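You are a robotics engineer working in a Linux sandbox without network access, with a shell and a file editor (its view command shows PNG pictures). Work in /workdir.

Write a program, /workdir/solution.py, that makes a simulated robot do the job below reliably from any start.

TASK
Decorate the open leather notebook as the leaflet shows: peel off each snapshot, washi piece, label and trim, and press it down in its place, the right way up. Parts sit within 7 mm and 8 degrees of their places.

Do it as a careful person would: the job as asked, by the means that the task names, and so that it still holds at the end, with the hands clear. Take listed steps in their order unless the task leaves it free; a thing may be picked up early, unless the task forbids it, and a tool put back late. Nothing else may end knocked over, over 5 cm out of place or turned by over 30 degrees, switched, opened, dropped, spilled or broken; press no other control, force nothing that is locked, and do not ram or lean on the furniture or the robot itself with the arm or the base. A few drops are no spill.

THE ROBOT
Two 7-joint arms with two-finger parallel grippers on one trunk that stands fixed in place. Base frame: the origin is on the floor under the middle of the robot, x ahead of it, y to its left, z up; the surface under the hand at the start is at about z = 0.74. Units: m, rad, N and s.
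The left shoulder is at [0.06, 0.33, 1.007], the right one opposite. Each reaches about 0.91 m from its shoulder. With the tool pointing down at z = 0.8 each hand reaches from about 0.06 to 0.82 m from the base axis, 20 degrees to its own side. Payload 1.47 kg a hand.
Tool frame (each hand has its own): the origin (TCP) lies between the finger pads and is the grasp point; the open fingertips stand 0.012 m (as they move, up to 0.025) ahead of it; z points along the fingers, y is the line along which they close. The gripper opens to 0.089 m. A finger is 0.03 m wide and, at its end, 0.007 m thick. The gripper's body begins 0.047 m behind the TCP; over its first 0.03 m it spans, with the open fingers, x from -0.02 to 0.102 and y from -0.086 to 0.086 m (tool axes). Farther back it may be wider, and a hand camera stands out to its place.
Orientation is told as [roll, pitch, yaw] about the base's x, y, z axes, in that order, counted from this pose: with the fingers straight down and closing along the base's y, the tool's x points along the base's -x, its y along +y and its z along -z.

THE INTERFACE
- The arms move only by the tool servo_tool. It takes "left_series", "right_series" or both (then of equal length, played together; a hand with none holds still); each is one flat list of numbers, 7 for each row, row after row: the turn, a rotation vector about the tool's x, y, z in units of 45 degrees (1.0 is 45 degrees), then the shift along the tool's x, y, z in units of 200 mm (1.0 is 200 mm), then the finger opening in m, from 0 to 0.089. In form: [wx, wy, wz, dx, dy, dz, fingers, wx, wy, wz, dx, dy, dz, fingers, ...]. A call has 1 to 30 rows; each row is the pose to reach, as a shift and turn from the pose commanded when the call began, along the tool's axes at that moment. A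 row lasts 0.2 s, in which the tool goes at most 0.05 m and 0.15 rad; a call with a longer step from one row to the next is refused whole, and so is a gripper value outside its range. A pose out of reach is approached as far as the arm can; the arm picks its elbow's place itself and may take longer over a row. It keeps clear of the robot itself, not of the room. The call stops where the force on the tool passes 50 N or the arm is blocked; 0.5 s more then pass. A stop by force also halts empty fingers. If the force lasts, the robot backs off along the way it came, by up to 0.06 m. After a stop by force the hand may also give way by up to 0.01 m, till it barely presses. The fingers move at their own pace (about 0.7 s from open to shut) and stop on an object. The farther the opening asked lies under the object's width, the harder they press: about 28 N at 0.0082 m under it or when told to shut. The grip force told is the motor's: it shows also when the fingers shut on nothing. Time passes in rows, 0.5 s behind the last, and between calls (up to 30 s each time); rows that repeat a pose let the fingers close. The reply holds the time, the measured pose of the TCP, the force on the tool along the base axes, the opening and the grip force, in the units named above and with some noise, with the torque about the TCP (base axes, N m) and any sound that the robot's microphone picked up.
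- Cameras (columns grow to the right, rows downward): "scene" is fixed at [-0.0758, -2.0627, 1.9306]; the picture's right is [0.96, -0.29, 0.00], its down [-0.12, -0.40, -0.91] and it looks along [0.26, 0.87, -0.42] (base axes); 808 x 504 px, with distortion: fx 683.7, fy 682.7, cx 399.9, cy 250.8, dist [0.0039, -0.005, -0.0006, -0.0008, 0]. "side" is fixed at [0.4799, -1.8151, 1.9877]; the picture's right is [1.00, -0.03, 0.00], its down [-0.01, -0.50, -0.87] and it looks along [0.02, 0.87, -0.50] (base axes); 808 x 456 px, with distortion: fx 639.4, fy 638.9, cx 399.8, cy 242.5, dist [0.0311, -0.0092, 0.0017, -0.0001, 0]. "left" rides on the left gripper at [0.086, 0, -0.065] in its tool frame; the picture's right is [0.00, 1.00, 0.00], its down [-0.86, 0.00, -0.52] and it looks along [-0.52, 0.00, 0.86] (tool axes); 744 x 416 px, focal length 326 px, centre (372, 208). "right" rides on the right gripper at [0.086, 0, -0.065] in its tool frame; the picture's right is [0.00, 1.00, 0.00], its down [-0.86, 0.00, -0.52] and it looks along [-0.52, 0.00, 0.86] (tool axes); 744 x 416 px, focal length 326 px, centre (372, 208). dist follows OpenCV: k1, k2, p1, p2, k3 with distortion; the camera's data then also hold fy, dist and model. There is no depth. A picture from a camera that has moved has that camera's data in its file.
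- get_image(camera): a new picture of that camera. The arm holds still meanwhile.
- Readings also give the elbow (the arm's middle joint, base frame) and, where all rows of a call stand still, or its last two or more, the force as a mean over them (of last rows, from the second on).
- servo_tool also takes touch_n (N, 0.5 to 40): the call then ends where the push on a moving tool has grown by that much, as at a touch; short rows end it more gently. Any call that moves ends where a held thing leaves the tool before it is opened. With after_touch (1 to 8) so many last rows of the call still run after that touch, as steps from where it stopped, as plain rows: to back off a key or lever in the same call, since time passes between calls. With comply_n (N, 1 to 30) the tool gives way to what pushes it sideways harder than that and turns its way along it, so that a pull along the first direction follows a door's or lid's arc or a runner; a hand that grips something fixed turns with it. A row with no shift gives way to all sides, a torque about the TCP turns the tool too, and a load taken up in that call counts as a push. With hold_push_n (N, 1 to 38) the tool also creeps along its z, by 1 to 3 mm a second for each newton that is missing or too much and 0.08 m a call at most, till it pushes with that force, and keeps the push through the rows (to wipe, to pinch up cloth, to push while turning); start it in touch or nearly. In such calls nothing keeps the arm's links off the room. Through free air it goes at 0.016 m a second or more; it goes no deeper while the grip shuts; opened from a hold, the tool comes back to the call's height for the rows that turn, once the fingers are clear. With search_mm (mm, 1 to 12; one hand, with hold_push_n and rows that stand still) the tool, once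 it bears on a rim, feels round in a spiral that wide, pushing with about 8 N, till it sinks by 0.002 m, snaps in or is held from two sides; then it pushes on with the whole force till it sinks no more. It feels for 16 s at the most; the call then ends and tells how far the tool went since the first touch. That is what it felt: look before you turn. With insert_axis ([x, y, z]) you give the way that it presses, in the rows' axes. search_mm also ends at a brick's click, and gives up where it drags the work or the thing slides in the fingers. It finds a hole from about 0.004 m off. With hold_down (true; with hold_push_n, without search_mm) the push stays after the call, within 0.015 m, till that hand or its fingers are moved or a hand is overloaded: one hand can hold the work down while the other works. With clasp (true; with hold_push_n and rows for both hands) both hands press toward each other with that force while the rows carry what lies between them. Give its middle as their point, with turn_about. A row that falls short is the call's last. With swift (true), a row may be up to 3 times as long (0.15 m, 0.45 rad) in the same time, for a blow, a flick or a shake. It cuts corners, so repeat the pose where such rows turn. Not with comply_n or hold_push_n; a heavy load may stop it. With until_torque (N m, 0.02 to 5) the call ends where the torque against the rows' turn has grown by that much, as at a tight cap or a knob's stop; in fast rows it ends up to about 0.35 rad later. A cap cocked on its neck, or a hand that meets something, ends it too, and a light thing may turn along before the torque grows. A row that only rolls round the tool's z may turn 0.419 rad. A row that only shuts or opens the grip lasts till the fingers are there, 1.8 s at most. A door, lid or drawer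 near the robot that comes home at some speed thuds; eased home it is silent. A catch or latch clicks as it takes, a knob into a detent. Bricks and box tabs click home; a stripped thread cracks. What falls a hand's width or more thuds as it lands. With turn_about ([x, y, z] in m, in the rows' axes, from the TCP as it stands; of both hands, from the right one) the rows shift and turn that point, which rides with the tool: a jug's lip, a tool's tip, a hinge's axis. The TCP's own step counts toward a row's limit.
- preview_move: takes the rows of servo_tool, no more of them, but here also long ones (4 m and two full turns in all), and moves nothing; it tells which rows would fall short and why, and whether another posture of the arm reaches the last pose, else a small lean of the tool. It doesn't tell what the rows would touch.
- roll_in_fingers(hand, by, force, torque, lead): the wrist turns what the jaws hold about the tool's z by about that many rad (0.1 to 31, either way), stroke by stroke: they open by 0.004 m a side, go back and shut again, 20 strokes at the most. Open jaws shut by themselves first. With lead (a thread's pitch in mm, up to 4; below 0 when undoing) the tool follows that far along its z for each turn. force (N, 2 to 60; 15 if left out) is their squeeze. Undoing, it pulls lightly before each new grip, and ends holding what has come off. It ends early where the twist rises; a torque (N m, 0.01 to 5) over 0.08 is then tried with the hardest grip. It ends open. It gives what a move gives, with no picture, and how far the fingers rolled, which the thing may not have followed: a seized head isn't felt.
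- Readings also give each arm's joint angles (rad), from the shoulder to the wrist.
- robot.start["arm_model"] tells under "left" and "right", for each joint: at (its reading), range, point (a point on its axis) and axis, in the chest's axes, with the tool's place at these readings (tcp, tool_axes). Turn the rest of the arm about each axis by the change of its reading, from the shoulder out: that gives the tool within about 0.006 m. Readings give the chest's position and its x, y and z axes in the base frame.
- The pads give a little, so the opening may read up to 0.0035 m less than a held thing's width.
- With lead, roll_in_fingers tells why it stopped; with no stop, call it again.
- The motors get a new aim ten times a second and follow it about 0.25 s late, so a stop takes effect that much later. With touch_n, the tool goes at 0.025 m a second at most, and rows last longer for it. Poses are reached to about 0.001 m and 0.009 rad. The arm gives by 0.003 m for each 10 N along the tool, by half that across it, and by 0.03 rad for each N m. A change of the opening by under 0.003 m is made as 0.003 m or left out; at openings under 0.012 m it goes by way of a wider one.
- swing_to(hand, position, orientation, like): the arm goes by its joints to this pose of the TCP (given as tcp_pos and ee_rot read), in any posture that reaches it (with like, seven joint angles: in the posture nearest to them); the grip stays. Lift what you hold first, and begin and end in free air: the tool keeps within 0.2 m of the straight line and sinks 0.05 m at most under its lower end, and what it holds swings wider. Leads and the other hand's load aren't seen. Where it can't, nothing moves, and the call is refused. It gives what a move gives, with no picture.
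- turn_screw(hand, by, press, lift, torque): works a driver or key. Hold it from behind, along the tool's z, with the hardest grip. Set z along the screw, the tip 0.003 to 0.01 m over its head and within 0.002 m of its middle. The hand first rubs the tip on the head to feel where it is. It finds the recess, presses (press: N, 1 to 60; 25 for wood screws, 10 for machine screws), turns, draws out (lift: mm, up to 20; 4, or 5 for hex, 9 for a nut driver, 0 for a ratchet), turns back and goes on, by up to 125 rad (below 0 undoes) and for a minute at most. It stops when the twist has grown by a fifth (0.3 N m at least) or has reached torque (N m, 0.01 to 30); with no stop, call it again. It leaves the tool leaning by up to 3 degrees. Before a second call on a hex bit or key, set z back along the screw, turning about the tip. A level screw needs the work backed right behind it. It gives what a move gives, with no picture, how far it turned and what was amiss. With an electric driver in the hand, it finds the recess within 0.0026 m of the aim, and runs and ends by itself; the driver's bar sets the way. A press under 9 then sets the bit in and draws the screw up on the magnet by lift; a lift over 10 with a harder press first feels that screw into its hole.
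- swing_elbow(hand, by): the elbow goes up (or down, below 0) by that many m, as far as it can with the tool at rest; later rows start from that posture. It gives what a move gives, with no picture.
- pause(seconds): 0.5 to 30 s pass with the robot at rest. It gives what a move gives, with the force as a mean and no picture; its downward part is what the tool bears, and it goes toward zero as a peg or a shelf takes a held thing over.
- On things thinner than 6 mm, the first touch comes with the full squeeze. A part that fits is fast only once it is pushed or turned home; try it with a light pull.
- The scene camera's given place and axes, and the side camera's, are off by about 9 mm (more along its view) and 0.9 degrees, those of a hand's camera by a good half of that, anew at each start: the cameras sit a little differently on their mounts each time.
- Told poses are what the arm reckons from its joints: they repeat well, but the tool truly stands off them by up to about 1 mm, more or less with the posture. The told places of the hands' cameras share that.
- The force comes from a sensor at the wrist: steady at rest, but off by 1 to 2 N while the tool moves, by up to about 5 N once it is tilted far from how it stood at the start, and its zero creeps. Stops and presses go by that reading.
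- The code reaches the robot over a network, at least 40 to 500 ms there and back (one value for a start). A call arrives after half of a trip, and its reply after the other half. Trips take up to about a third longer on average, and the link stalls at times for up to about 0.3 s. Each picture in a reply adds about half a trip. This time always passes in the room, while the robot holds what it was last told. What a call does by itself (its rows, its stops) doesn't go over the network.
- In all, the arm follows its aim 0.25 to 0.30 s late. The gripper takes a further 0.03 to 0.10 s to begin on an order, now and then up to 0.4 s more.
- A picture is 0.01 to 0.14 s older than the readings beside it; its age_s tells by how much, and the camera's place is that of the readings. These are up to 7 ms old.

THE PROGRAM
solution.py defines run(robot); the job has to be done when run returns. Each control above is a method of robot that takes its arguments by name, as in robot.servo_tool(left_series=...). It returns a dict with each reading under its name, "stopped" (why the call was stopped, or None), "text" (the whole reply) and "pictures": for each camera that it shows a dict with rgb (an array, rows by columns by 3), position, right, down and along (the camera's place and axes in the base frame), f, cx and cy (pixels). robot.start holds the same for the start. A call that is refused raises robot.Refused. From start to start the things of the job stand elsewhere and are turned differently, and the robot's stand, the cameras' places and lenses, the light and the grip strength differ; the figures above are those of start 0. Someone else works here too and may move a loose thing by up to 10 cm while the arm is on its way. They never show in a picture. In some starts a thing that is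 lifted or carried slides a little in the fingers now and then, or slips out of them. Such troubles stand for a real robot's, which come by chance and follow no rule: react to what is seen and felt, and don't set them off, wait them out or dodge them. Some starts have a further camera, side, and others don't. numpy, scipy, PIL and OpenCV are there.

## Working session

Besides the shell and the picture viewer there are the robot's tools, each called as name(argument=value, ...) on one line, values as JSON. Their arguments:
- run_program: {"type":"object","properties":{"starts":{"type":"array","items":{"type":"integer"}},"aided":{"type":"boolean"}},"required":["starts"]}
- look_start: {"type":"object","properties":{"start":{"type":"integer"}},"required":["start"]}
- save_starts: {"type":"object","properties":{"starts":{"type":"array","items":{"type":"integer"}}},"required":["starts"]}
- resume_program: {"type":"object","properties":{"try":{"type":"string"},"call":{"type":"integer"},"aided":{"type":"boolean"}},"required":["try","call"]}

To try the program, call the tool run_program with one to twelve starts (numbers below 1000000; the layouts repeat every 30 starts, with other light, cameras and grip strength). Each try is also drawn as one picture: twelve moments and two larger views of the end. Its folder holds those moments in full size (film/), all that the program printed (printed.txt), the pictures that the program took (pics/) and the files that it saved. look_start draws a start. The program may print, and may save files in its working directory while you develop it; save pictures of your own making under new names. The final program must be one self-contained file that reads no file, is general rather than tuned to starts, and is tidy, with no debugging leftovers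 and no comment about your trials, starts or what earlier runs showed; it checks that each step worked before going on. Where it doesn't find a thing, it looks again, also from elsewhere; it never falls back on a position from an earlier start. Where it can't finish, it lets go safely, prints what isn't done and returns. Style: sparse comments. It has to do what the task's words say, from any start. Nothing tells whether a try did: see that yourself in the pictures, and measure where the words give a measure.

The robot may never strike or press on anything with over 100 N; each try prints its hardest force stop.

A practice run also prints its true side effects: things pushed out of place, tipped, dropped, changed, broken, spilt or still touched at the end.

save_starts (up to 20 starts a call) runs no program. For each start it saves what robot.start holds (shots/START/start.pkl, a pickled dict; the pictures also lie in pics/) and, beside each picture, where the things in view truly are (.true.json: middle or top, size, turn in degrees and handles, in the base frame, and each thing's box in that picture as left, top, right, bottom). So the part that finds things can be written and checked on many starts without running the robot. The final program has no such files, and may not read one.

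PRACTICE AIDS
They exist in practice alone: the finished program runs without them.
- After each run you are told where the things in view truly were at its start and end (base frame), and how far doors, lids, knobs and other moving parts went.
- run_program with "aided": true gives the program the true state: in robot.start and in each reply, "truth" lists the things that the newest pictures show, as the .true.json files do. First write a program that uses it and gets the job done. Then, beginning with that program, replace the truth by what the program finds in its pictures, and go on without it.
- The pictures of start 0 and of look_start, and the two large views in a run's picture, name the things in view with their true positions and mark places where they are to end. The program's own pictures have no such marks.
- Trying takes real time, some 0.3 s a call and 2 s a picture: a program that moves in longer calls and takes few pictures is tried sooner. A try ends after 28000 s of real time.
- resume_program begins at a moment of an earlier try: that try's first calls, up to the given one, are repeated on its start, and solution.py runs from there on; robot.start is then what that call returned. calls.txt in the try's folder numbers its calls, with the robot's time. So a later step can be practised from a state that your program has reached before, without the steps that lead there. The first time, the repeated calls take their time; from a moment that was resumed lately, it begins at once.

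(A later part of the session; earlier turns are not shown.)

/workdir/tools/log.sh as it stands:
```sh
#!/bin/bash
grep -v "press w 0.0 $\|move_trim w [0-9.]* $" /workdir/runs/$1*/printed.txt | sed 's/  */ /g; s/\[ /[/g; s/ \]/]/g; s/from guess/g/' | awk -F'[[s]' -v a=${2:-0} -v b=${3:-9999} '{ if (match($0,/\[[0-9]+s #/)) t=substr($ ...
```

run_program(starts=[34,81], aided=true)

```text
start 34: the program ran to its end; ended at 1530 s after 733 calls; force stops 1, the hardest at 68 N; side effects: none; picture: runs/067_start34/film.png
truly, at the start (base frame, m): small lake snapshot middle [0.498, 0.397, 0.819], turned -90.0 degrees; small meadow snapshot middle [0.486, 0.292, 0.819], turned -90.0 degrees; small sunset snapshot middle [0.486, -0.092, 0.819], turned -90.0 degrees; small snow snapshot middle [0.496, -0.197, 0.819], turned -90.0 degrees; long beige washi piece middle [0.348, 0.315, 0.787], turned 0.0 degrees; long teal washi piece middle [0.348, 0.265, 0.787], turned 0.0 degrees; long red washi piece middle [0.348, -0.065, 0.787], turned 0.0 degrees; long blue washi piece middle [0.348, -0.115, 0.787], turned 0.0 degrees; yellow caption label middle [0.485, 0.482, 0.819], turned 0.0 degrees; pink caption label middle [0.485, -0.282, 0.819], turned 0.0 degrees; stick-on wax seal middle [0.337, 0.39, 0.79], turned -90.0 degrees; stick-on gold star middle [0.338, 0.46, 0.79], turned -90.0 degrees; stick-on purple heart middle [0.337, -0.19, 0.79], turned -90.0 degrees; stick-on mint button middle [0.337, -0.26, 0.79], turned -90.0 degrees; sticker project board middle [0.405, 0.1, 0.779], turned -90.0 degrees; open leather notebook middle [0.44, 0.1, 0.75], turned -90.0 degrees
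truly, at the end (base frame, m): small lake snapshot middle [0.522, 0.398, 0.819], turned -90.0 degrees; small meadow snapshot middle [0.402, 0.179, 0.753], turned -93.0 degrees; small sunset snapshot middle [0.51, 0.061, 0.753], turned -92.0 degrees; small snow snapshot middle [0.417, 0.053, 0.753], turned -93.0 degrees; long beige washi piece middle [0.45, 0.179, 0.753], turned -92.0 degrees; long teal washi piece middle [0.466, 0.068, 0.753], turned -95.0 degrees; long red washi piece middle [0.37, 0.066, 0.753], turned -92.0 degrees; long blue washi piece middle [0.502, 0.134, 0.753], turned -3.0 degrees; yellow caption label middle [0.362, 0.2, 0.753], turned -93.0 degrees; pink caption label middle [0.343, 0.056, 0.753], turned -95.0 degrees; stick-on wax seal middle [0.359, 0.153, 0.756], turned -93.0 degrees; stick-on gold star middle [0.374, 0.236, 0.766], turned 150.0 degrees; stick-on purple heart middle [0.419, 0.176, 0.756], turned -121.0 degrees; stick-on mint button middle [0.403, 0.201, 0.756], turned -75.0 degrees
0.1  2.  -0.6] 0.0
  shelved 2 of 3 missing ['gold star'] max err 0.769135673451115
[1191s #567] gold star left 180 0 90 90
    [1191s #568] pinpoint 0.01 from guess  err  
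gold star: it is not where it was seen
[1211s #578] spot_book True 0.62 [-0.1  2.  -0.6] 0.0
  shelved 2 of 3 missing ['gold star'] max err 0.8713204800734788
[1234s #587] gold star right 0 0 90 90
    [1234s #588] pinpoint 0.03 from guess  err  
gold star: it is not where it was seen
[1250s #596] purple heart left 0 0 90 90
    [1250s #597] pinpoint 0.44 from guess [0.5 0.5 0. ] 0.0 err [ 0.9  1.  -0.6] 0.0 
    STOP 1264.3 stopped (left hand): the held thing left the tool; the commanded pose is now the measured one
    SOUND 1264.3 ['heard: thud']
purple heart: it is not between the fingers
[1292s #620] spot_book True 0.63 [-0.1  2.  -0.6] 0.0
  shelved 1 of 2 missing ['purple heart'] max err 0.5600745602082368
[1312s #629] purple heart left 180 0 90 90
    [1312s #630] pinpoint -0.01 from guess  err  
purple heart: it is not where it was seen
[1330s #641] spot_book True 0.63 [-0.1  2.  -0.6] 0.0
  shelved 1 of 2 missing ['purple heart'] max err 0.5600745602082368
[1348s #648] purple heart right 0 0 90 90
    [1348s #649] pinpoint -0.0 from guess  err  
purple heart: it is not where it was seen
[1365s #657] mint button left 0 0 90 90
    [1365s #658] pinpoint 0.54 from guess [-1.   0.5  0. ] 0.0 err [-1.   0.5 -0.6] 0.0 
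    [1378s #666] book False 13 [444. 124.] -3.0 err [-0.1  2.  -0.6] 0.0
[1388s #671] spot_book True 0.63 [-0.1  2.  -0.6] 0.0
    [1399s #675] book False 13 [444. 124.] -3.0 err [-0.1  2.  -0.6] 0.0
[1410s #680] spot_book True 0.63 [-0.1  2.  -0.6] 0.0
    [1420s #684] book False 13 [444. 124.] -3.0 err [-0.1  2.  -0.6] 0.0
[1431s #689] spot_book True 0.63 [-0.1  2.  -0.6] 0.0
mint button: the notebook is not where it was seen
    SOUND 1443.5 ['heard: thud']
[1461s #700] spot_book True 0.62 [-0.1  2.  -0.6] 0.0
  shelved 0 of 1 missing ['mint button'] max err 0
[1479s #709] mint button left 180 0 90 90
    [1479s #710] pinpoint -0.08 from guess  err  
mint button: it is not where it was seen
[1498s #719] spot_book True 0.63 [-0.1  2.  -0.6] 0.0
  shelved 0 of 1 missing ['mint button'] max err 0
[1521s #728] mint button right 0 0 90 90
    [1521s #729] pinpoint -0.18 from guess  err  
mint button: it is not where it was seen
Not done: lake snapshot, gold star, purple heart, mint button
END 1529.6 733 98.796018629 book (array([444. , 124. , 752.4]), np.float64(-3.0))

start 81: the program ran to its end; ended at 1029 s after 523 calls; force stops 0; side effects: none; picture: runs/067_start81/film.png
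truly, at the start (base frame, m): small lake snapshot middle [0.498, 0.247, 0.819], turned -90.0 degrees; small meadow snapshot middle [0.486, 0.142, 0.819], turned -90.0 degrees; small sunset snapshot middle [0.486, -0.242, 0.819], turned -90.0 degrees; small snow snapshot middle [0.496, -0.347, 0.819], turned -90.0 degrees; long beige washi piece middle [0.348, 0.165, 0.787], turned 0.0 degrees; long teal washi piece middle [0.348, 0.115, 0.787], turned 0.0 degrees; long red washi piece middle [0.348, -0.215, 0.787], turned 0.0 degrees; long blue washi piece middle [0.348, -0.265, 0.787], turned 0.0 degrees; yellow caption label middle [0.485, 0.332, 0.819], turned 0.0 degrees; pink caption label middle [0.485, -0.432, 0.819], turned 0.0 degrees; stick-on wax seal middle [0.337, 0.24, 0.79], turned -90.0 degrees; stick-on gold star middle [0.338, 0.31, 0.79], turned -90.0 degrees; stick-on purple heart middle [0.337, -0.34, 0.79], turned -90.0 degrees; stick-on mint button middle [0.337, -0.41, 0.79], turned -90.0 degrees; sticker project board middle [0.405, -0.05, 0.779], turned -90.0 degrees; open leather notebook middle [0.44, -0.05, 0.75], turned -90.0 degrees
truly, at the end (base frame, m): small lake snapshot middle [0.493, 0.038, 0.753], turned -90.0 degrees; small meadow snapshot middle [0.394, 0.026, 0.753], turned -89.0 degrees; small sunset snapshot middle [0.505, -0.081, 0.753], turned -89.0 degrees; small snow snapshot middle [0.413, -0.094, 0.753], turned -90.0 degrees; long beige washi piece middle [0.436, 0.029, 0.753], turned -89.0 degrees; long teal washi piece middle [0.462, -0.081, 0.753], turned -90.0 degrees; long red washi piece middle [0.364, -0.085, 0.753], turned -90.0 degrees; long blue washi piece middle [0.491, -0.008, 0.753], turned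 2.0 degrees; yellow caption label middle [0.347, 0.045, 0.753], turned -89.0 degrees; pink caption label middle [0.343, -0.098, 0.753], turned -89.0 degrees; stick-on wax seal middle [0.35, 0.0, 0.755], turned -90.0 degrees; stick-on gold star middle [0.392, -0.045, 0.756], turned -86.0 degrees; stick-on purple heart middle [0.431, -0.044, 0.755], turned -89.0 degrees; stick-on mint button middle [0.344, -0.05, 0.755], turned -90.0 degrees
.0 -8,-6,26
    [776s #368] onpage [-1.5 -0.   0. ] 0.0 TRUE OFF [-1.4  0.9  0. ] 0.0
[789s #374] yellow label left 270 1 50 68
    [789s #375] pinpoint 0.57 from guess [ 3.  -1.5  0. ] 0.5 err [-0.1  0.3 -0.1] 0.7 
    [805s #381] peel w 0.4 q [-0.7 -0.7  0.9  2.8  1.4  0.4  0.6] 
    [817s #388] flat [-0.1 -2.5  0. ] -3.0
    [826s #392] lay w 22.9 -2,2,13 1,-1,7
    [827s #394] onpage [ 1. -2.  0.] 0.0 TRUE OFF [ 0.7 -0.6  0. ] 0.0
    [839s #399] press w 0.0 
    [840s #401] onpage [ 1. -2.  0.] 0.0 TRUE OFF [-0.3 -0.6  0. ] 0.0
[852s #407] wax seal right 0 0 90 90
    [852s #408] pinpoint 0.48 from guess [-0.  -0.5  0. ] 0.0 err [-0.3  0.6 -0.1] 0.2 
    [873s #422] pinpoint 0.49 from guess [-0.5  1.   0. ] 0.0 err [-0.5  0.5 -0.1] 0.4 TRUE OFF [1.9 1.8 0. ] -1.0
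    [873s #422] move_trim w 59.6 
    [879s #425] press w 0.0 
    [880s #427] pinpoint 0.5 from guess [-0.5  1.   0. ] 0.0 err [-1.1  0.6 -0.1] 0.4 TRUE OFF [2.8 0.8 0. ] -1.0
[892s #433] gold star left 180 0 90 90
    [892s #434] pinpoint 0.54 from guess [ 1.5 -1.5  0. ] -0.5 err [ 0.5  0.9 -0.1] -0.3 
    [914s #448] pinpoint 0.55 from guess [-1.  0.  0.] 12.0 err [-0.6  0.5 -0.1] -3.2 TRUE OFF [0.1 0.4 0. ] 15.0
    [914s #448] move_trim w 60.1 
    [932s #461] pinpoint 0.51 from guess [0.  1.5 0. ] 4.0 err [-0.4  0.8 -0.1] 0.7 TRUE OFF [1.1 1.3 0. ] 3.0
    [932s #461] move_trim w 59.6 
    [937s #464] press w 0.0 -3,2,13
    [938s #466] pinpoint 0.56 from guess [-0.   1.5  0. ] 4.0 err [-0.4  0.8 -0.1] 0.8 TRUE OFF [1.1 1.3 0. ] 3.0
[950s #472] purple heart right 0 0 90 90
    [950s #473] pinpoint 0.42 from guess [0.5 0.5 0. ] -0.0 err [ 0.9  0.7 -0.1] 0.2 
    [977s #490] pinpoint 0.45 from guess [-1.   0.5  0. ] 2.0 err [ 0.8  0.8 -0.1] 1.4 TRUE OFF [-0.9 -0.4  0. ] 0.0
    [977s #490] move_trim w 59.6 
    [983s #493] press w 0.0 
    [984s #495] pinpoint 0.45 from guess [0.5 1.5 0. ] -0.0 err [ 1.4  0.9 -0.1] -0.5 TRUE OFF [0.1 0.6 0. ] 0.0
[995s #501] mint button right 180 0 90 90
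    [995s #502] pinpoint 0.49 from guess [2.  0.5 0. ] 0.0 err [ 1.1  0.2 -0.1] 0.2 
    [1017s #516] pinpoint 0.5 from guess [-0.   0.5  0. ] 0.0 err [ 0.9  0.4 -0.1] 0.4 TRUE OFF [1.2 0.9 0. ] -1.0
    [1017s #516] move_trim w 59.6 
    [1022s #519] press w 0.0 -5,-9,25
    [1024s #521] pinpoint 0.5 from guess [0.5 0.5 0. ] 0.0 err [ 1.6 -0.2 -0.1] 0.4 TRUE OFF [0.2 1.9 0. ] -1.0
All parts are pressed down in their places.
END 1029.2 523 53.918608702 book (array([436.6, -25.8, 752.9]), np.float64(0.4))
```

```bash
cd /workdir; tools/log.sh 067_start34 0 1200 | grep -v "^ \[.*onpage \[[-0-9. ]*\] [-0-9.]* TRUE OFF \[-\?[0-2]\.[0-9]* -\?[0-2]\.[0-9]* 0.\]" | cut -c1-170; echo; tools/log.sh 067_start81 0 790 | grep -v "onpage\|pinpoint" | cut -c1-150
```

```text
[11s #6] spot_book True 0.64 [8. 0. 2.] 0.0
[42s #19] spot_book True 0.63 [8. 4. -0.6] 0.0
[60s #29] calibrated left [-1.3 -0.6 -14.2 0.9 1.3 9.7] 527 [439.8 101.2 752.4] [-0.2 1.2 -0.6] 0.2
[93s #44] calibrated right [-1.4 -2.3 -7.4 8.8 -1. 0.8] 594 [440.2 100.7 752.4] [0.2 0.7 -0.6] 0.1
 shelved 14 of 14 missing [] max err 2.8036553729764253
[107s #48] snow snapshot left 90 -1 50 68
 [107s #49] pinpoint 0.47 g [-0.5 0.5 0.] -0.5 err [0.2 1.8 -0.6] -0.4 
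 [123s #55] peel w 0.4 q [0.8 0.5 0.3 1.6 -0.9 0.9 0.] 
 [135s #62] flat [-1. 2. 0.] -1.0
 [147s #67] lay w 31.5 -1,1,14 -5,3,20 1,-2,6
[183s #84] sunset snapshot left 270 1 50 68
 [183s #85] pinpoint 0.65 g [-0.5 -1.5 0.] 0.5 err [0. -0.2 -0.6] 0.6 
 wiggle 3 [0. -0.2 0.5]
 [201s #92] peel w 0.4 q [-0.9 -1.1 1.6 2. 0.9 0.7 2.] 1,-1,-5
 [208s #97] flat [4. -2.4 0.] 1.0
 [216s #101] flat [4. -2.4 0.] 1.0
 [225s #105] flat [4. -2.4 0.] 1.0
 [238s #111] lay w 23.9 1,-1,3 2,1,5 0,0,6 3,0,3 -1,1,14 -4,1,19 -6,2,25 1,1,6
[275s #129] meadow snapshot left 270 1 56 68
 [275s #130] pinpoint 0.55 g [-0.5 -1. 0.] -0.5 err [-0.5 0. -0.6] -0.4 
 wiggle 3 [-0.3 -0.5 0.5]
 [293s #137] peel w 0.4 q [-0.4 -0.5 0.6 2.8 0.7 0.3 1.2] 2,-3,-8
 [305s #144] flat [2.5 -1.5 0.] 0.0
 [314s #148] flat [-3. -0.5 0.] 0.0
 [323s #152] flat [-3. 0. 0.] 0.0
 [333s #157] lay w 24.9 2,0,5 0,0,5 -2,1,10 -1,-1,3 -5,0,16 -10,4,28 2,-1,9
 [336s #159] onpage [-4. -0. 0.] 0.0 TRUE OFF [-3.6 -0.7 0.] 0.0
 STOP 343.5 stopped in row 10 (left hand): the force on the tool passed its limit at 68 N (the readings are from after the stop); the commanded pose is now the measured o
meadow snapshot: the left hand was stopped: stopped in row 10 (left hand): the force on the tool passed its limit at 68 N (the readings are from after the stop); the comm
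[366s #175] spot_book True 0.65 [-1.1 1.9 -0.6] 0.0
 shelved 11 of 12 missing ['meadow snapshot'] max err 2.4141929597290854
[384s #182] meadow snapshot right 270 1 50 68
 [386s #184] onpage [-3.5 -0. 0.] 0.0 TRUE OFF [-3.6 -0.7 0.] 0.0
 [410s #193] press w 0.0 -9,5,26 -1,-1,3 -1,-2,8 -3,-5,13
 [413s #195] onpage [-3.5 0. 0.] 0.0 TRUE OFF [-3.6 -0.7 0.] 0.0
[424s #199] lake snapshot left 90 -1 62 74
 [424s #200] pinpoint 0.68 g [-1.5 0. 0.] -0.5 err [-0.6 1.6 -0.6] -0.5 
 [441s #206] peel w 0.0 q [0.2 -0.4 -0.4 2.6 -0.2 0.5 -1.6] 
lake snapshot: it is not between the fingers
[461s #216] spot_book True 0.66 [1.9 1.1 -0.6] 0.0
 shelved 11 of 11 missing [] max err 20.465205651924414
[484s #225] lake snapshot left 90 -1 56 68
 [484s #226] pinpoint 0.48 g [17.5 0.6 0.] 0.0 err [-2.9 1.8 -0.6] 0.0 
 [501s #233] peel w 0.0 q [0.7 -0.6 -0.9 2.6 -0.8 0.4 -1.2] 
lake snapshot: it is not between the fingers
[520s #243] spot_book True 0.65 [1.9 1.1 -0.6] 0.0
 shelved 10 of 11 missing ['lake snapshot'] max err 3.6509134020278005
[540s #250] lake snapshot right 270 1 50 68
 [542s #252] onpage NONE TRUE OFF [13.5 227.7 66.] 3.0
lake snapshot: it does not show at its place
[551s #257] teal washi right 270 1 62 74
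 [551s #258] pinpoint 0.37 g [8.5 -0.5 0.] 0.0 err [8.6 0. -0.6] 0.0 
 [568s #264] peel w 0.0 q [1.6 0.6 -0.5 1.4 -0.2 1.1 -0.3] 
teal washi: it is not between the fingers
 REFUSED swing_to 572.8 it found no way there; nothing moved
[596s #277] spot_book True 0.66 [1.9 1.1 -0.6] 0.0
 shelved 10 of 10 missing [] max err 1.8415814008828804
[626s #288] teal washi right 90 -1 62 74
 [626s #289] pinpoint 0.49 g [-0.5 0. 0.] 1.5 err [-0.4 1. 0.4] -0.5 
 [644s #296] peel w 0.4 q [-1.2 -0.8 2. 1.4 0.3 1.1 2.5] 
 [659s #303] book False 0 [437.2 112.1] -3.0 err [0.1 1.1 -0.6] 0.0
 [659s #303] flat [-3. -0.6 0.] 1.0
 [669s #307] book False 0 [437.2 112.1] -3.0 err [0.1 1.1 -0.6] 0.0
 [669s #307] flat [-1. 0.5 0.] 0.0
 [679s #311] lay w 32.5 -2,-6,12 0,-2,5
[701s #323] beige washi right 270 1 62 74
 [701s #324] pinpoint 0.42 g [-1. 0. 0.] -0.5 err [-0.9 0.8 -0.6] -0.5 
 [719s #330] peel w 0.4 q [1.4 0.8 -0.2 1. -0.4 1.2 -0.2] 
 [730s #335] flat [-2. -2.5 0.] -1.0
 [740s #339] flat [0.5 1. 0.] -1.0
 [750s #343] lay w 32.5 1,-1,8 0,-2,6
 [766s #350] press w 0.0 -4,-6,14
[778s #356] blue washi left 90 -1 50 68
 [778s #357] pinpoint 0.59 g [0. 1.5 0.] 0.5 err [0.1 2. -0.6] 0.5 
 [795s #363] peel w 0.4 q [0.7 0. 0.5 2.1 -0.9 1. 0.2] 
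 [806s #370] flat [1. -1. 0.] 0.0
 [816s #374] lay w 32.9 -8,1,18 2,-1,7
 [829s #381] press w 0.0 -11,6,26
[841s #388] red washi left 270 1 50 68
 [841s #389] pinpoint 0.54 g [0. -0.5 0.] 0.5 err [0.1 0.3 -0.6] 0.5 
 [857s #395] peel w 0.4 q [-0.3 -0.8 1.4 2.4 0.2 0.6 2.6] 
 [870s #402] flat [0. -1. 0.] 0.0
 [879s #406] lay w 32.5 0,5,17 2,-1,8
 [893s #413] press w 0.0 -10,9,30
[905s #419] pink label right 90 -1 56 68
 [905s #420] pinpoint 0.41 g [1. 1.5 0.] 0.0 err [0.1 1.8 -0.6] 0.0 
 [921s #426] peel w 0.4 q [-0.2 -0.5 0.4 2.8 0.3 0.2 1.6] 
 [934s #433] book False 0 [439.6 116.4] -2.5 err [-0.3 -0.6 -0.6] -0.5
 [934s #433] flat [3.4 3.6 0.] 2.0
 [942s #437] book False 0 [439.6 116.4] -2.5 err [-0.4 0.4 -0.6] -0.5
 [942s #437] flat [0.5 0.5 0.] 2.0
 [951s #441] lay w 22.4 -2,-5,8 0,0,3
 [952s #443] onpage [-2.5 -0.9 0.] -2.0 TRUE OFF [-1.6 -4.2 0.] -2.0
 [965s #450] onpage [-2. -0.9 0.] -2.0 TRUE OFF [-2.6 -4.3 0.] -2.0
[977s #456] yellow label left 270 1 50 68
 [977s #457] pinpoint 0.5 g [-1.5 -0.5 0.] 0.0 err [-1.4 0.5 -0.6] 0.0 
 [992s #463] peel w 0.4 q [0.2 -0.5 -0.6 2.8 0.3 0.1 0.8] 
 [1003s #470] flat [-2.5 0. 0.] -1.0
 [1012s #474] lay w 22.4 -1,1,13 -1,-1,10
[1031s #486] wax seal left 180 0 90 90
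 [1031s #487] pinpoint 0.53 g [-2.5 0.5 0.] 0.0 err [1.1 0.3 -0.6] 0.0 
 [1051s #501] pinpoint 0.64 g [0.5 1.5 0.] 0.0 err [0.7 0.2 -0.6] 0.3 TRUE OFF [-0.1 0.8 0.] 0.0
 [1058s #506] pinpoint 0.65 g [0.5 1.5 0.] 0.0 err [-0.2 0.2 -0.6] 0.3 TRUE OFF [-0.1 0.8 0.] 0.0
[1068s #511] gold star left 0 0 90 90
 [1068s #512] pinpoint 0.52 g [-2. -1. 0.] 0.5 err [0.1 -0.7 -0.6] 0.5 
 [1087s #523] book False 14 [443.3 122.] -2.7 err [-0.7 -0.1 -0.6] 0.3
[1098s #529] spot_book True 0.64 [-0.1 2. -0.6] 0.0
 [1108s #533] book False 14 [444. 124.] -3.0 err [-0.1 2. -0.6] 0.0
[1118s #538] spot_book True 0.63 [-0.1 2. -0.6] 0.0
 [1128s #542] book False 14 [444. 124.] -3.0 err [-0.1 2. -0.6] 0.0
[1139s #547] spot_book True 0.64 [-0.1 2. -0.6] 0.0
gold star: the notebook is not where it was seen
 SOUND 1151.9 ['heard: thud']
[1170s #558] spot_book True 0.62 [-0.1 2. -0.6] 0.0
 shelved 2 of 3 missing ['gold star'] max err 0.769135673451115
[1191s #567] gold star left 180 0 90 90
 [1191s #568] pinpoint 0.01 g err 
gold star: it is not where it was seen

[18s #8] spot_book True 0.65 [8. 2. 2.] 0.0
[46s #21] spot_book True 0.66 [12. -2. -0.1] 0.0
[77s #37] calibrated left [-2. -4.7 0.2 3.8 0.9 5.1] 539 [440.1 -49.3 752.9] [0.1 0.7 -0.1] 0.1
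[108s #52] calibrated right [4.6 7. 4. 4. 9.8 9.9] 586 [441.1 -49.8 752.9] [1.1 0.2 -0.1] -0.1
 shelved 14 of 14 missing [] max err 2.7620038416540225
[121s #55] snow snapshot right 270 1 56 68
 [137s #62] peel w 0.4 q [-0.1 -0.5 0.1 2.7 0.2 0.3 -1.7] 
 [145s #67] flat [1.5 -0. 0.] 0.0
 [157s #72] lay w 31.5 -1,-1,4 -4,-1,19 -6,-2,24 2,2,7
[203s #93] sunset snapshot left 90 -1 50 68
 wiggle 3 [0.6 0.2 0.5]
 [222s #102] peel w 0.4 q [1.3 0.6 -0.3 1.4 -0.6 0.9 -0.1] -2,0,-6
 [230s #107] book False 8 [441.4 -48.5] 0.3 err [0.4 0.5 -0.1] 0.3
 [230s #107] flat [4. -0. 0.] 0.0
 [238s #111] book False 8 [441.4 -48.5] 0.3 err [3.4 -0.5 -0.1] 0.3
 [238s #111] flat [0. 0. 0.] 0.0
 [249s #116] lay w 24.8 0,3,6 -2,2,14 -2,1,15 1,-1,6
 [274s #126] press w 0.0 -4,4,13
[288s #133] meadow snapshot left 90 -1 50 68
 wiggle 3 [0.9 0. 0.3]
 [306s #141] peel w 0.4 q [-0.7 -1. 1.3 2.6 1.3 0.5 -1.9] -4,1,-7
 [313s #146] flat [1.5 -2.5 0.] 0.0
 [321s #150] flat [1.5 -2.5 0.] 0.0
 [330s #154] flat [1.5 -2.5 0.] 0.0
 [341s #159] lay w 24.8 2,-1,3 1,1,7 -4,2,8 -3,3,14 5,0,20 4,1,20 3,0,11
 [365s #169] press w 0.0 -10,4,28
[379s #175] lake snapshot right 270 1 50 68
 [395s #182] peel w 0.4 q [0.9 0.6 0.2 1.3 -0.9 1.1 -0.] 
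 [403s #187] book False 0 [438.2 -44.4] 0.0 err [1.2 -0.4 -0.1] 0.0
 [403s #187] flat [2. 0.5 0.] 0.0
 [415s #192] lay w 32.8 -6,-1,17 -6,-1,16 0,1,5
[447s #208] teal washi right 270 1 50 68
 [463s #215] peel w 0.4 q [0.7 0. 0.5 2.1 -0.9 1. 0.2] 
 [473s #220] book False 0 [438.5 -43.7] 0.2 err [1.5 0.3 -0.1] 0.2
 [473s #220] flat [-0.5 -0.5 0.] 0.0
 [484s #224] lay w 32.3 0,-4,12 1,0,3
[508s #236] beige washi right 270 1 50 68
 [524s #243] peel w 0.4 q [0.8 0.2 0.5 1.9 -0.9 1.1 0.2] 
 [534s #248] flat [-0.5 0.5 0.] -1.0
 [543s #252] lay w 32.3 1,-4,9 0,0,4
[571s #267] blue washi left 270 1 62 74
 [589s #274] peel w 0.4 q [-1.1 -0.9 1.9 1.4 0.4 1.1 2.5] 
 [599s #279] flat [2.5 -0.5 0.] -1.0
 [609s #283] flat [-0.5 -0.5 0.] 1.0
 [618s #287] lay w 32.3 -2,0,10 3,0,6
[657s #308] red washi left 270 1 56 68
 [674s #315] peel w 0.4 q [-0.9 -0.7 1.9 1.7 0.2 0.9 2.7] 
 [687s #322] flat [-0.5 -0.5 0.] 0.0
 [696s #326] lay w 32.3 0,5,12 1,-1,6
[726s #341] pink label right 270 1 50 68
 [741s #348] peel w 0.4 q [0.6 -0.7 -1.1 2.7 -1.2 0.2 -1.] 
 [752s #355] flat [-1. 0. 0.] -1.0
 [762s #359] lay w 22.5 -4,-6,17 0,-2,10
 [775s #366] press w 0.0 -8,-6,26
[789s #374] yellow label left 270 1 50 68
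```

View /workdir/runs/067_start34/film.png

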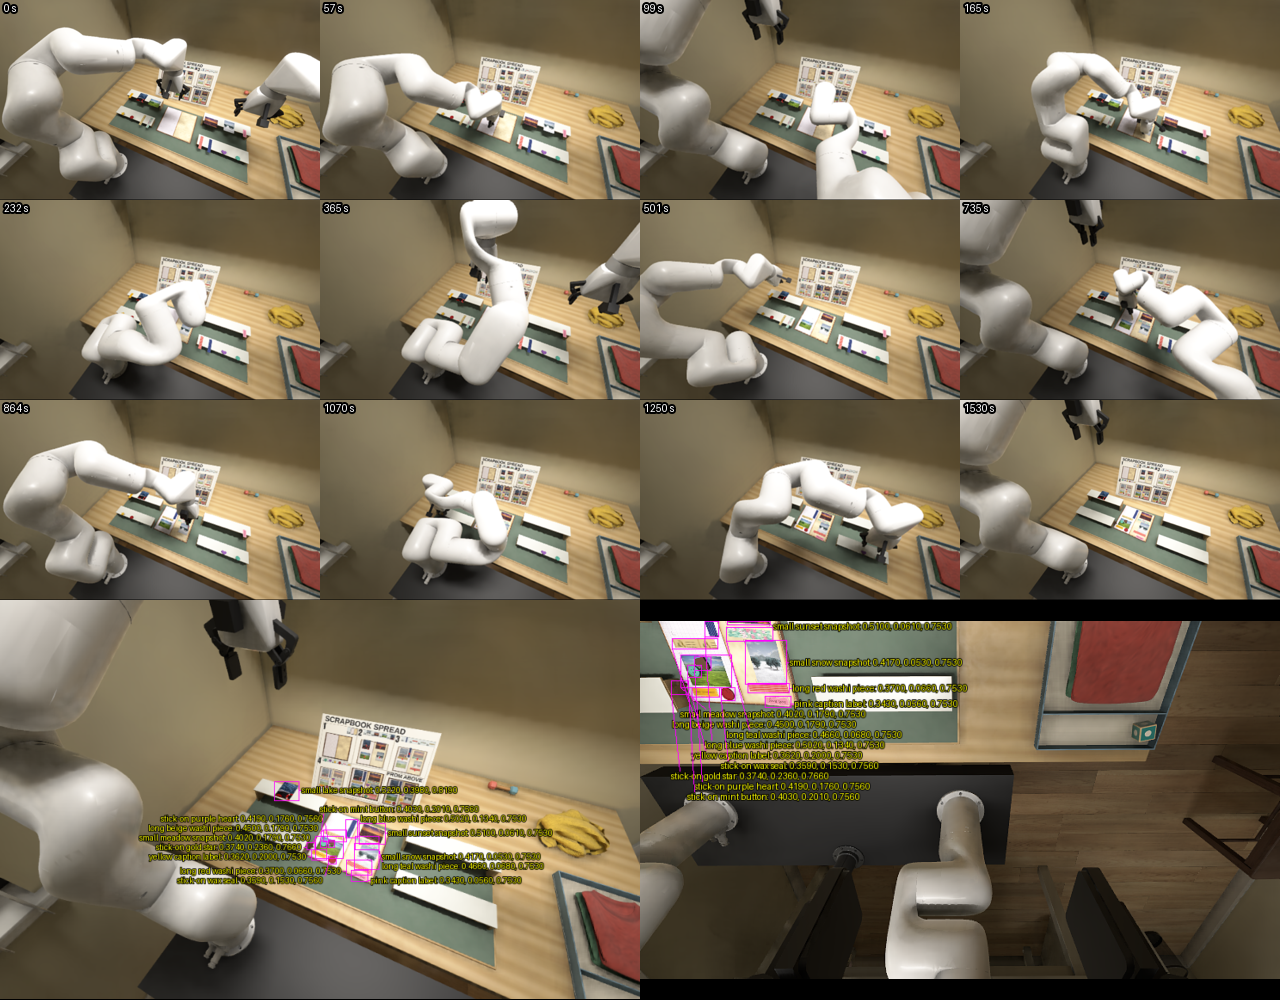

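```bash
cd /workdir && wc -l src/*.py exp/dbg.py && cat src/a_head.py src/b_hand.py
```

```text
   37 src/a_head.py
  226 src/b_hand.py
   30 src/c_parts.py
  245 src/d_eyes.py
   67 src/e_sheet.py
  342 src/f_job.py
  106 exp/dbg.py
 1053 total
"""Decorates the open notebook as the leaflet shows, with the hand cameras as eyes."""
from collections import namedtuple

import cv2
import numpy as np
from scipy.ndimage import gaussian_filter1d, label, median_filter
from scipy.optimize import least_squares, linear_sum_assignment
from scipy.spatial.transform import Rotation

UP = np.array([0.0, 0.0, 1.0])
MM = 0.001


class Trouble(Exception):
    pass


class Slipped(Trouble):
    pass


def turn(axis, degrees):
    return Rotation.from_euler(axis, degrees, degrees=True).as_matrix()


class Frame(namedtuple("Frame", "origin yaw")):
    """A level frame: its origin in the base frame, and its turn in degrees."""

    def at(self, x=0.0, y=0.0, z=0.0):
        return self.origin + turn("z", self.yaw) @ np.array([x, y, z])

    def moved(self, x=0.0, y=0.0, z=0.0, yaw=0.0):
        return Frame(self.at(x, y, z), self.yaw + yaw)

    def local(self, point):
        return (point - self.origin) @ turn("z", self.yaw)


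# ---------------------------------------------------------------- hands

DOWN = np.diag([-1.0, 1.0, -1.0])
CAMERA_PLACE = np.array([0.086, 0.0, -0.065])
CAMERA_AXES = np.array([[0, 1, 0], [-0.857, 0, -0.515], [-0.515, 0, 0.857]]).T
# Hulls round a finger and its links, from the middle of the fingertip's inner edge.
FINGER = [[(x * MM, y * MM, z * MM) for x, z, out in sections for x in (x, -x) for y in (-2.5, out)]
          for sections in ([(17, 3, 10), (17, -50, 18)], [(20, -35, 22), (24, -70, 48)])]
READY = [0.37, -0.39, 0.0, 2.27, 0.0, 1.26, 0.37]
PARKED = [0.0, -0.24, 0.0, 1.27, 0.0, 2.11, 0.0]
CLEAR = 0.93           # a height at which the hand passes over all of the kit


def tip_ahead(width):
    """How far the fingertips stand ahead of the TCP; the fingers swing on links."""
    return np.sqrt(0.055 ** 2 - (width / 2 - 0.009) ** 2) - 0.030


class Pose(namedtuple("Pose", "tcp yaw lean pitch width")):
    """Tool pose: lean tilts the fingers in their closing plane."""

    @property
    def axes(self):
        return turn("xyz", [self.lean, self.pitch, self.yaw]) @ DOWN

    def shifted(self, by):
        return self._replace(tcp=self.tcp + by)


def tips_at(point, yaw, lean=0.0, width=0.0, side=0):
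    """The pose with the point between the fingertips or, with side, at the edge of one of them."""
    pose = Pose(point, yaw, lean, 0.0, width)
    return pose.shifted(pose.axes @ (0, side * width / 2, -tip_ahead(width)))


def pave(last, poses, step, turn_step):
    """The way through the poses, in small steps."""
    rows = []
    for pose in poses:
        pose = pose._replace(yaw=last.yaw + (pose.yaw - last.yaw + 180) % 360 - 180)
        swing = np.linalg.norm(np.subtract(pose[1:4], last[1:4]))
        count = int(max(1, np.ceil(np.linalg.norm(pose.tcp - last.tcp) / step), np.ceil(swing / turn_step)))
        for k in range(1, count + 1):
            rows.append(Pose(*(a + (b - a) * k / count for a, b in zip(last[:4], pose[:4])), pose.width))
        last = pose
    return rows


class Arm:
    """Kinematics for many postures at once. An arm's ease is 1 with room all round, and below 0 when cramped."""

    def __init__(self, start, name):
        model, chest = start["arm_model"][name], np.array(start["chest axes"])
        self.at, self.limits = np.array(model["at"]), np.array(model["range"]).T
        self.points = start["chest position"] + np.array([*model["point"], model["tcp"]]) @ chest
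        self.axes, self.tool = np.array(model["axis"]) @ chest, (np.array(model["tool_axes"]) @ chest).T
        self.shoulders = self.points[0] * [[1, 1, 1], [1, -1, 1]]
        self.elbow_room = self.shoulders[:, 1].max() + 0.015

    def chain(self, joints):
        tool, points, axes = np.eye(3)[None], [np.tile(self.points[0], (len(joints), 1))], []
        for k, axis in enumerate(self.axes):
            tool = tool @ Rotation.from_rotvec(np.outer(joints[:, k] - self.at[k], axis)).as_matrix()
            axes.append(tool @ axis)
            points.append(points[-1] + tool @ (self.points[k + 1] - self.points[k]))
        return np.stack(points, 1), np.stack(axes, 1), tool @ self.tool

    def approach(self, joints, pose, steps):
        """Moves the joints as little as it can, as the robot does. Returns them with their ease."""
        aim = pose.axes
        for _ in range(steps):
            points, axes, tool = self.chain(joints)
            miss = np.c_[pose.tcp - points[:, 7], 0.3 * Rotation.from_matrix(aim @ tool.transpose(0, 2, 1)).as_rotvec()]
            rates = np.concatenate([np.cross(axes, points[:, 7:] - points[:, :7]), 0.3 * axes], 2)
            gram = rates.transpose(0, 2, 1) @ rates
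            change = (rates @ np.linalg.solve(gram + 1e-4 * np.eye(6), miss[..., None]))[..., 0]
            joints = np.clip(joints + change / np.abs(2 * change).max(1, initial=1)[:, None], *self.limits)
        heel, elbow = points[:, 7] - 0.27 * tool[:, :, 2], points[:, 2:4]
        return joints, np.min([
            np.minimum(1, 2 - np.linalg.norm(miss, axis=1) / (2 * MM)),
            (np.minimum(joints - self.limits[0], self.limits[1] - joints).min(1) - 0.17) / 0.4,
            np.sqrt(np.abs(np.linalg.eigvalsh(gram)[:, 0])) / 0.07,
            (np.linalg.norm(heel[:, None] - self.shoulders, axis=2).min(1) - 0.11) / 0.04,
            (self.elbow_room - elbow[..., 1].max(1)) / 0.03,
            (elbow[..., 2].min(1) - CLEAR - 0.03) / 0.08], 0)

    def ease(self, joints, poses):
        least = np.ones(len(joints))
        for pose in pave(poses[0], poses, 0.04, 12):
            before, (joints, ease) = joints, self.approach(joints, pose, 3)
            least = np.min([least, ease, 2 - np.abs(joints - before).max(1) / 0.3], 0)
        return least

    def best_posture(self, route):
        """The joint angles at the first pose from which the route is easiest, and that ease."""
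        seeds = READY + np.random.default_rng(0).uniform(-1, 1, (120, 7)) * [1.3, 0.8, 1.2, 0.7, 1.5, 0.7, 3.0]
        joints, ease = self.approach(seeds, route[0], 20)
        strain = 0.03 * np.linalg.norm((joints - READY) * [1, 1, 3, 1, 3, 1, 1], axis=1)
        few = np.argsort(strain - ease)[:50]
        ease = self.ease(joints[few], route)
        best = np.argmax(ease - strain[few])
        return joints[few[best]], ease[best]


class Hand:
    def __init__(self, robot, name):
        self.robot, self.name, self.arm = robot, name, Arm(robot.start, name)
        self.sign = 1 if name == "left" else -1
        self.mount = np.zeros(6)
        self.reply = robot.start
        self.pose = Pose(None, 0.0, 0.0, 0.0, min(self.read("grip_width"), 0.089))
        self.resync()

    def read(self, what):
        return np.array(self.reply[f"{self.name}_{what}"], float)

    def resync(self):
        lean, pitch, yaw = np.degrees(self.read("ee_rot"))
        self.pose = Pose(self.read("tcp_pos"), yaw, lean, pitch, self.pose.width)

    def tip_height(self):
        return self.read("tcp_pos")[2] + tip_ahead(self.read("grip_width")) * self.pose.axes[2, 2]

    def holds(self):
        return self.read("grip_width") > self.pose.width + 0.15 * MM and self.read("gripper_force") > 5

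    def check_hold(self):
        if not self.holds():
            raise Slipped("it is not between the fingers")

    def series(self, rows):
        numbers, axes = [], self.pose.axes
        for row in rows:
            numbers += [*Rotation.from_matrix(axes.T @ row.axes).as_rotvec() / (np.pi / 4),
                        *(row.tcp - self.pose.tcp) @ axes / 0.2, row.width]
        return {f"{self.name}_series": [float(x) for x in numbers]}

    def reaches(self, poses):
        try:
            return "fall short" not in self.robot.preview_move(**self.series(pave(self.pose, poses, 1.0, 80.0)))["text"]
        except self.robot.Refused:
            return False

    def play(self, *poses, step=5 * MM):
        """Goes through the poses; the tool may be held back by what it presses on."""
        rows = pave(self.pose, poses, step, 6.5)
        while rows:
            batch, rows = rows[:30], rows[30:]
            self.servo(**self.series(batch))
            self.pose = batch[-1]

    def move(self, *poses, step=0.035, within=0.015):
        """Goes through free air, and makes up for what the arm missed of the last pose."""
        for _ in range(3):
            self.play(*poses, step=step)
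            self.resync()
            poses, step = poses[-1:], min(step, 0.01)
            twist = np.degrees(Rotation.from_matrix(poses[0].axes @ self.pose.axes.T).magnitude())
            if np.linalg.norm(poses[0].tcp - self.pose.tcp) < within and twist < 1.5 + within / 0.01:
                return
        raise Trouble(f"the {self.name} hand does not reach its aim")

    def servo(self, **order):
        self.reply = self.robot.servo_tool(**order)
        if self.reply["stopped"]:
            self.resync()
            kind = Slipped if "left the tool" in self.reply["stopped"] else Trouble
            raise kind(f"the {self.name} hand was stopped: {self.reply['stopped']}")

    def let_slip(self, *poses):
        """Plays on if the part leaves the fingers early."""
        try:
            self.play(*poses)
        except Slipped:
            self.play(*poses[-2:])

    def feel(self, depth, force, step=1.5 * MM):
        """Goes straight down by at most depth. Returns whether it touched something."""
        start, rows = self.pose, pave(self.pose, [self.pose.shifted(-depth * UP)], step, 6.5)[:30]
        self.reply = self.robot.servo_tool(**self.series(rows), touch_n=force)
        stopped = self.reply["stopped"]
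        if stopped and "as was asked" not in stopped:
            self.resync()
            raise Trouble(f"the {self.name} hand fell short: {stopped}")
        self.pose = start.shifted((self.read("tcp_pos")[2] - start.tcp[2]) * UP) if stopped else rows[-1]
        return bool(stopped)

    def wiggle(self, degrees):
        rolls = [degrees, degrees, 0, -degrees, -degrees, 0, 0]
        series = [x for roll in rolls for x in (0, 0, roll / 45, 0, 0, 0, self.pose.width)]
        self.servo(**{f"{self.name}_series": series})

    def rise(self, height):
        if self.pose.tcp[2] < height:
            self.play(self.pose.shifted((height - self.pose.tcp[2]) * UP), step=0.035)
            self.resync()

    def swing(self, joints):
        """Goes into a posture by the joints or, where the robot finds no such way, straight to its pose."""
        points, _, tool = self.arm.chain(np.array([joints]))
        angles = Rotation.from_matrix(tool[0] @ DOWN).as_euler("xyz")
        try:
            self.reply = self.robot.swing_to(hand=self.name, position=points[0, 7].tolist(), orientation=angles.tolist(),
                                             like=[float(angle) for angle in joints])
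        except self.robot.Refused:
            self.move(Pose(points[0, 7], *np.degrees(angles[[2, 0, 1]]), self.pose.width))
        self.resync()

    def begin(self, route, within=0.015):
        """Goes to the first pose of a route, in a posture that lasts for all of it."""
        if np.linalg.norm(route[0].tcp - self.pose.tcp) > 0.15:
            self.rise(CLEAR)
        ease = self.arm.ease(self.read("joint angles")[None], [self.pose, *route])[0]
        if ease < 0.6:
            joints, better = self.arm.best_posture(route)
            if better > ease + 0.15:
                self.rise(CLEAR)
                self.swing(READY)
                self.swing(joints)
        self.move(route[0], within=within)

    def park(self):
        if np.abs(self.read("joint angles") - PARKED).max() > 0.3:
            self.rise(CLEAR)
            self.swing(PARKED)
```

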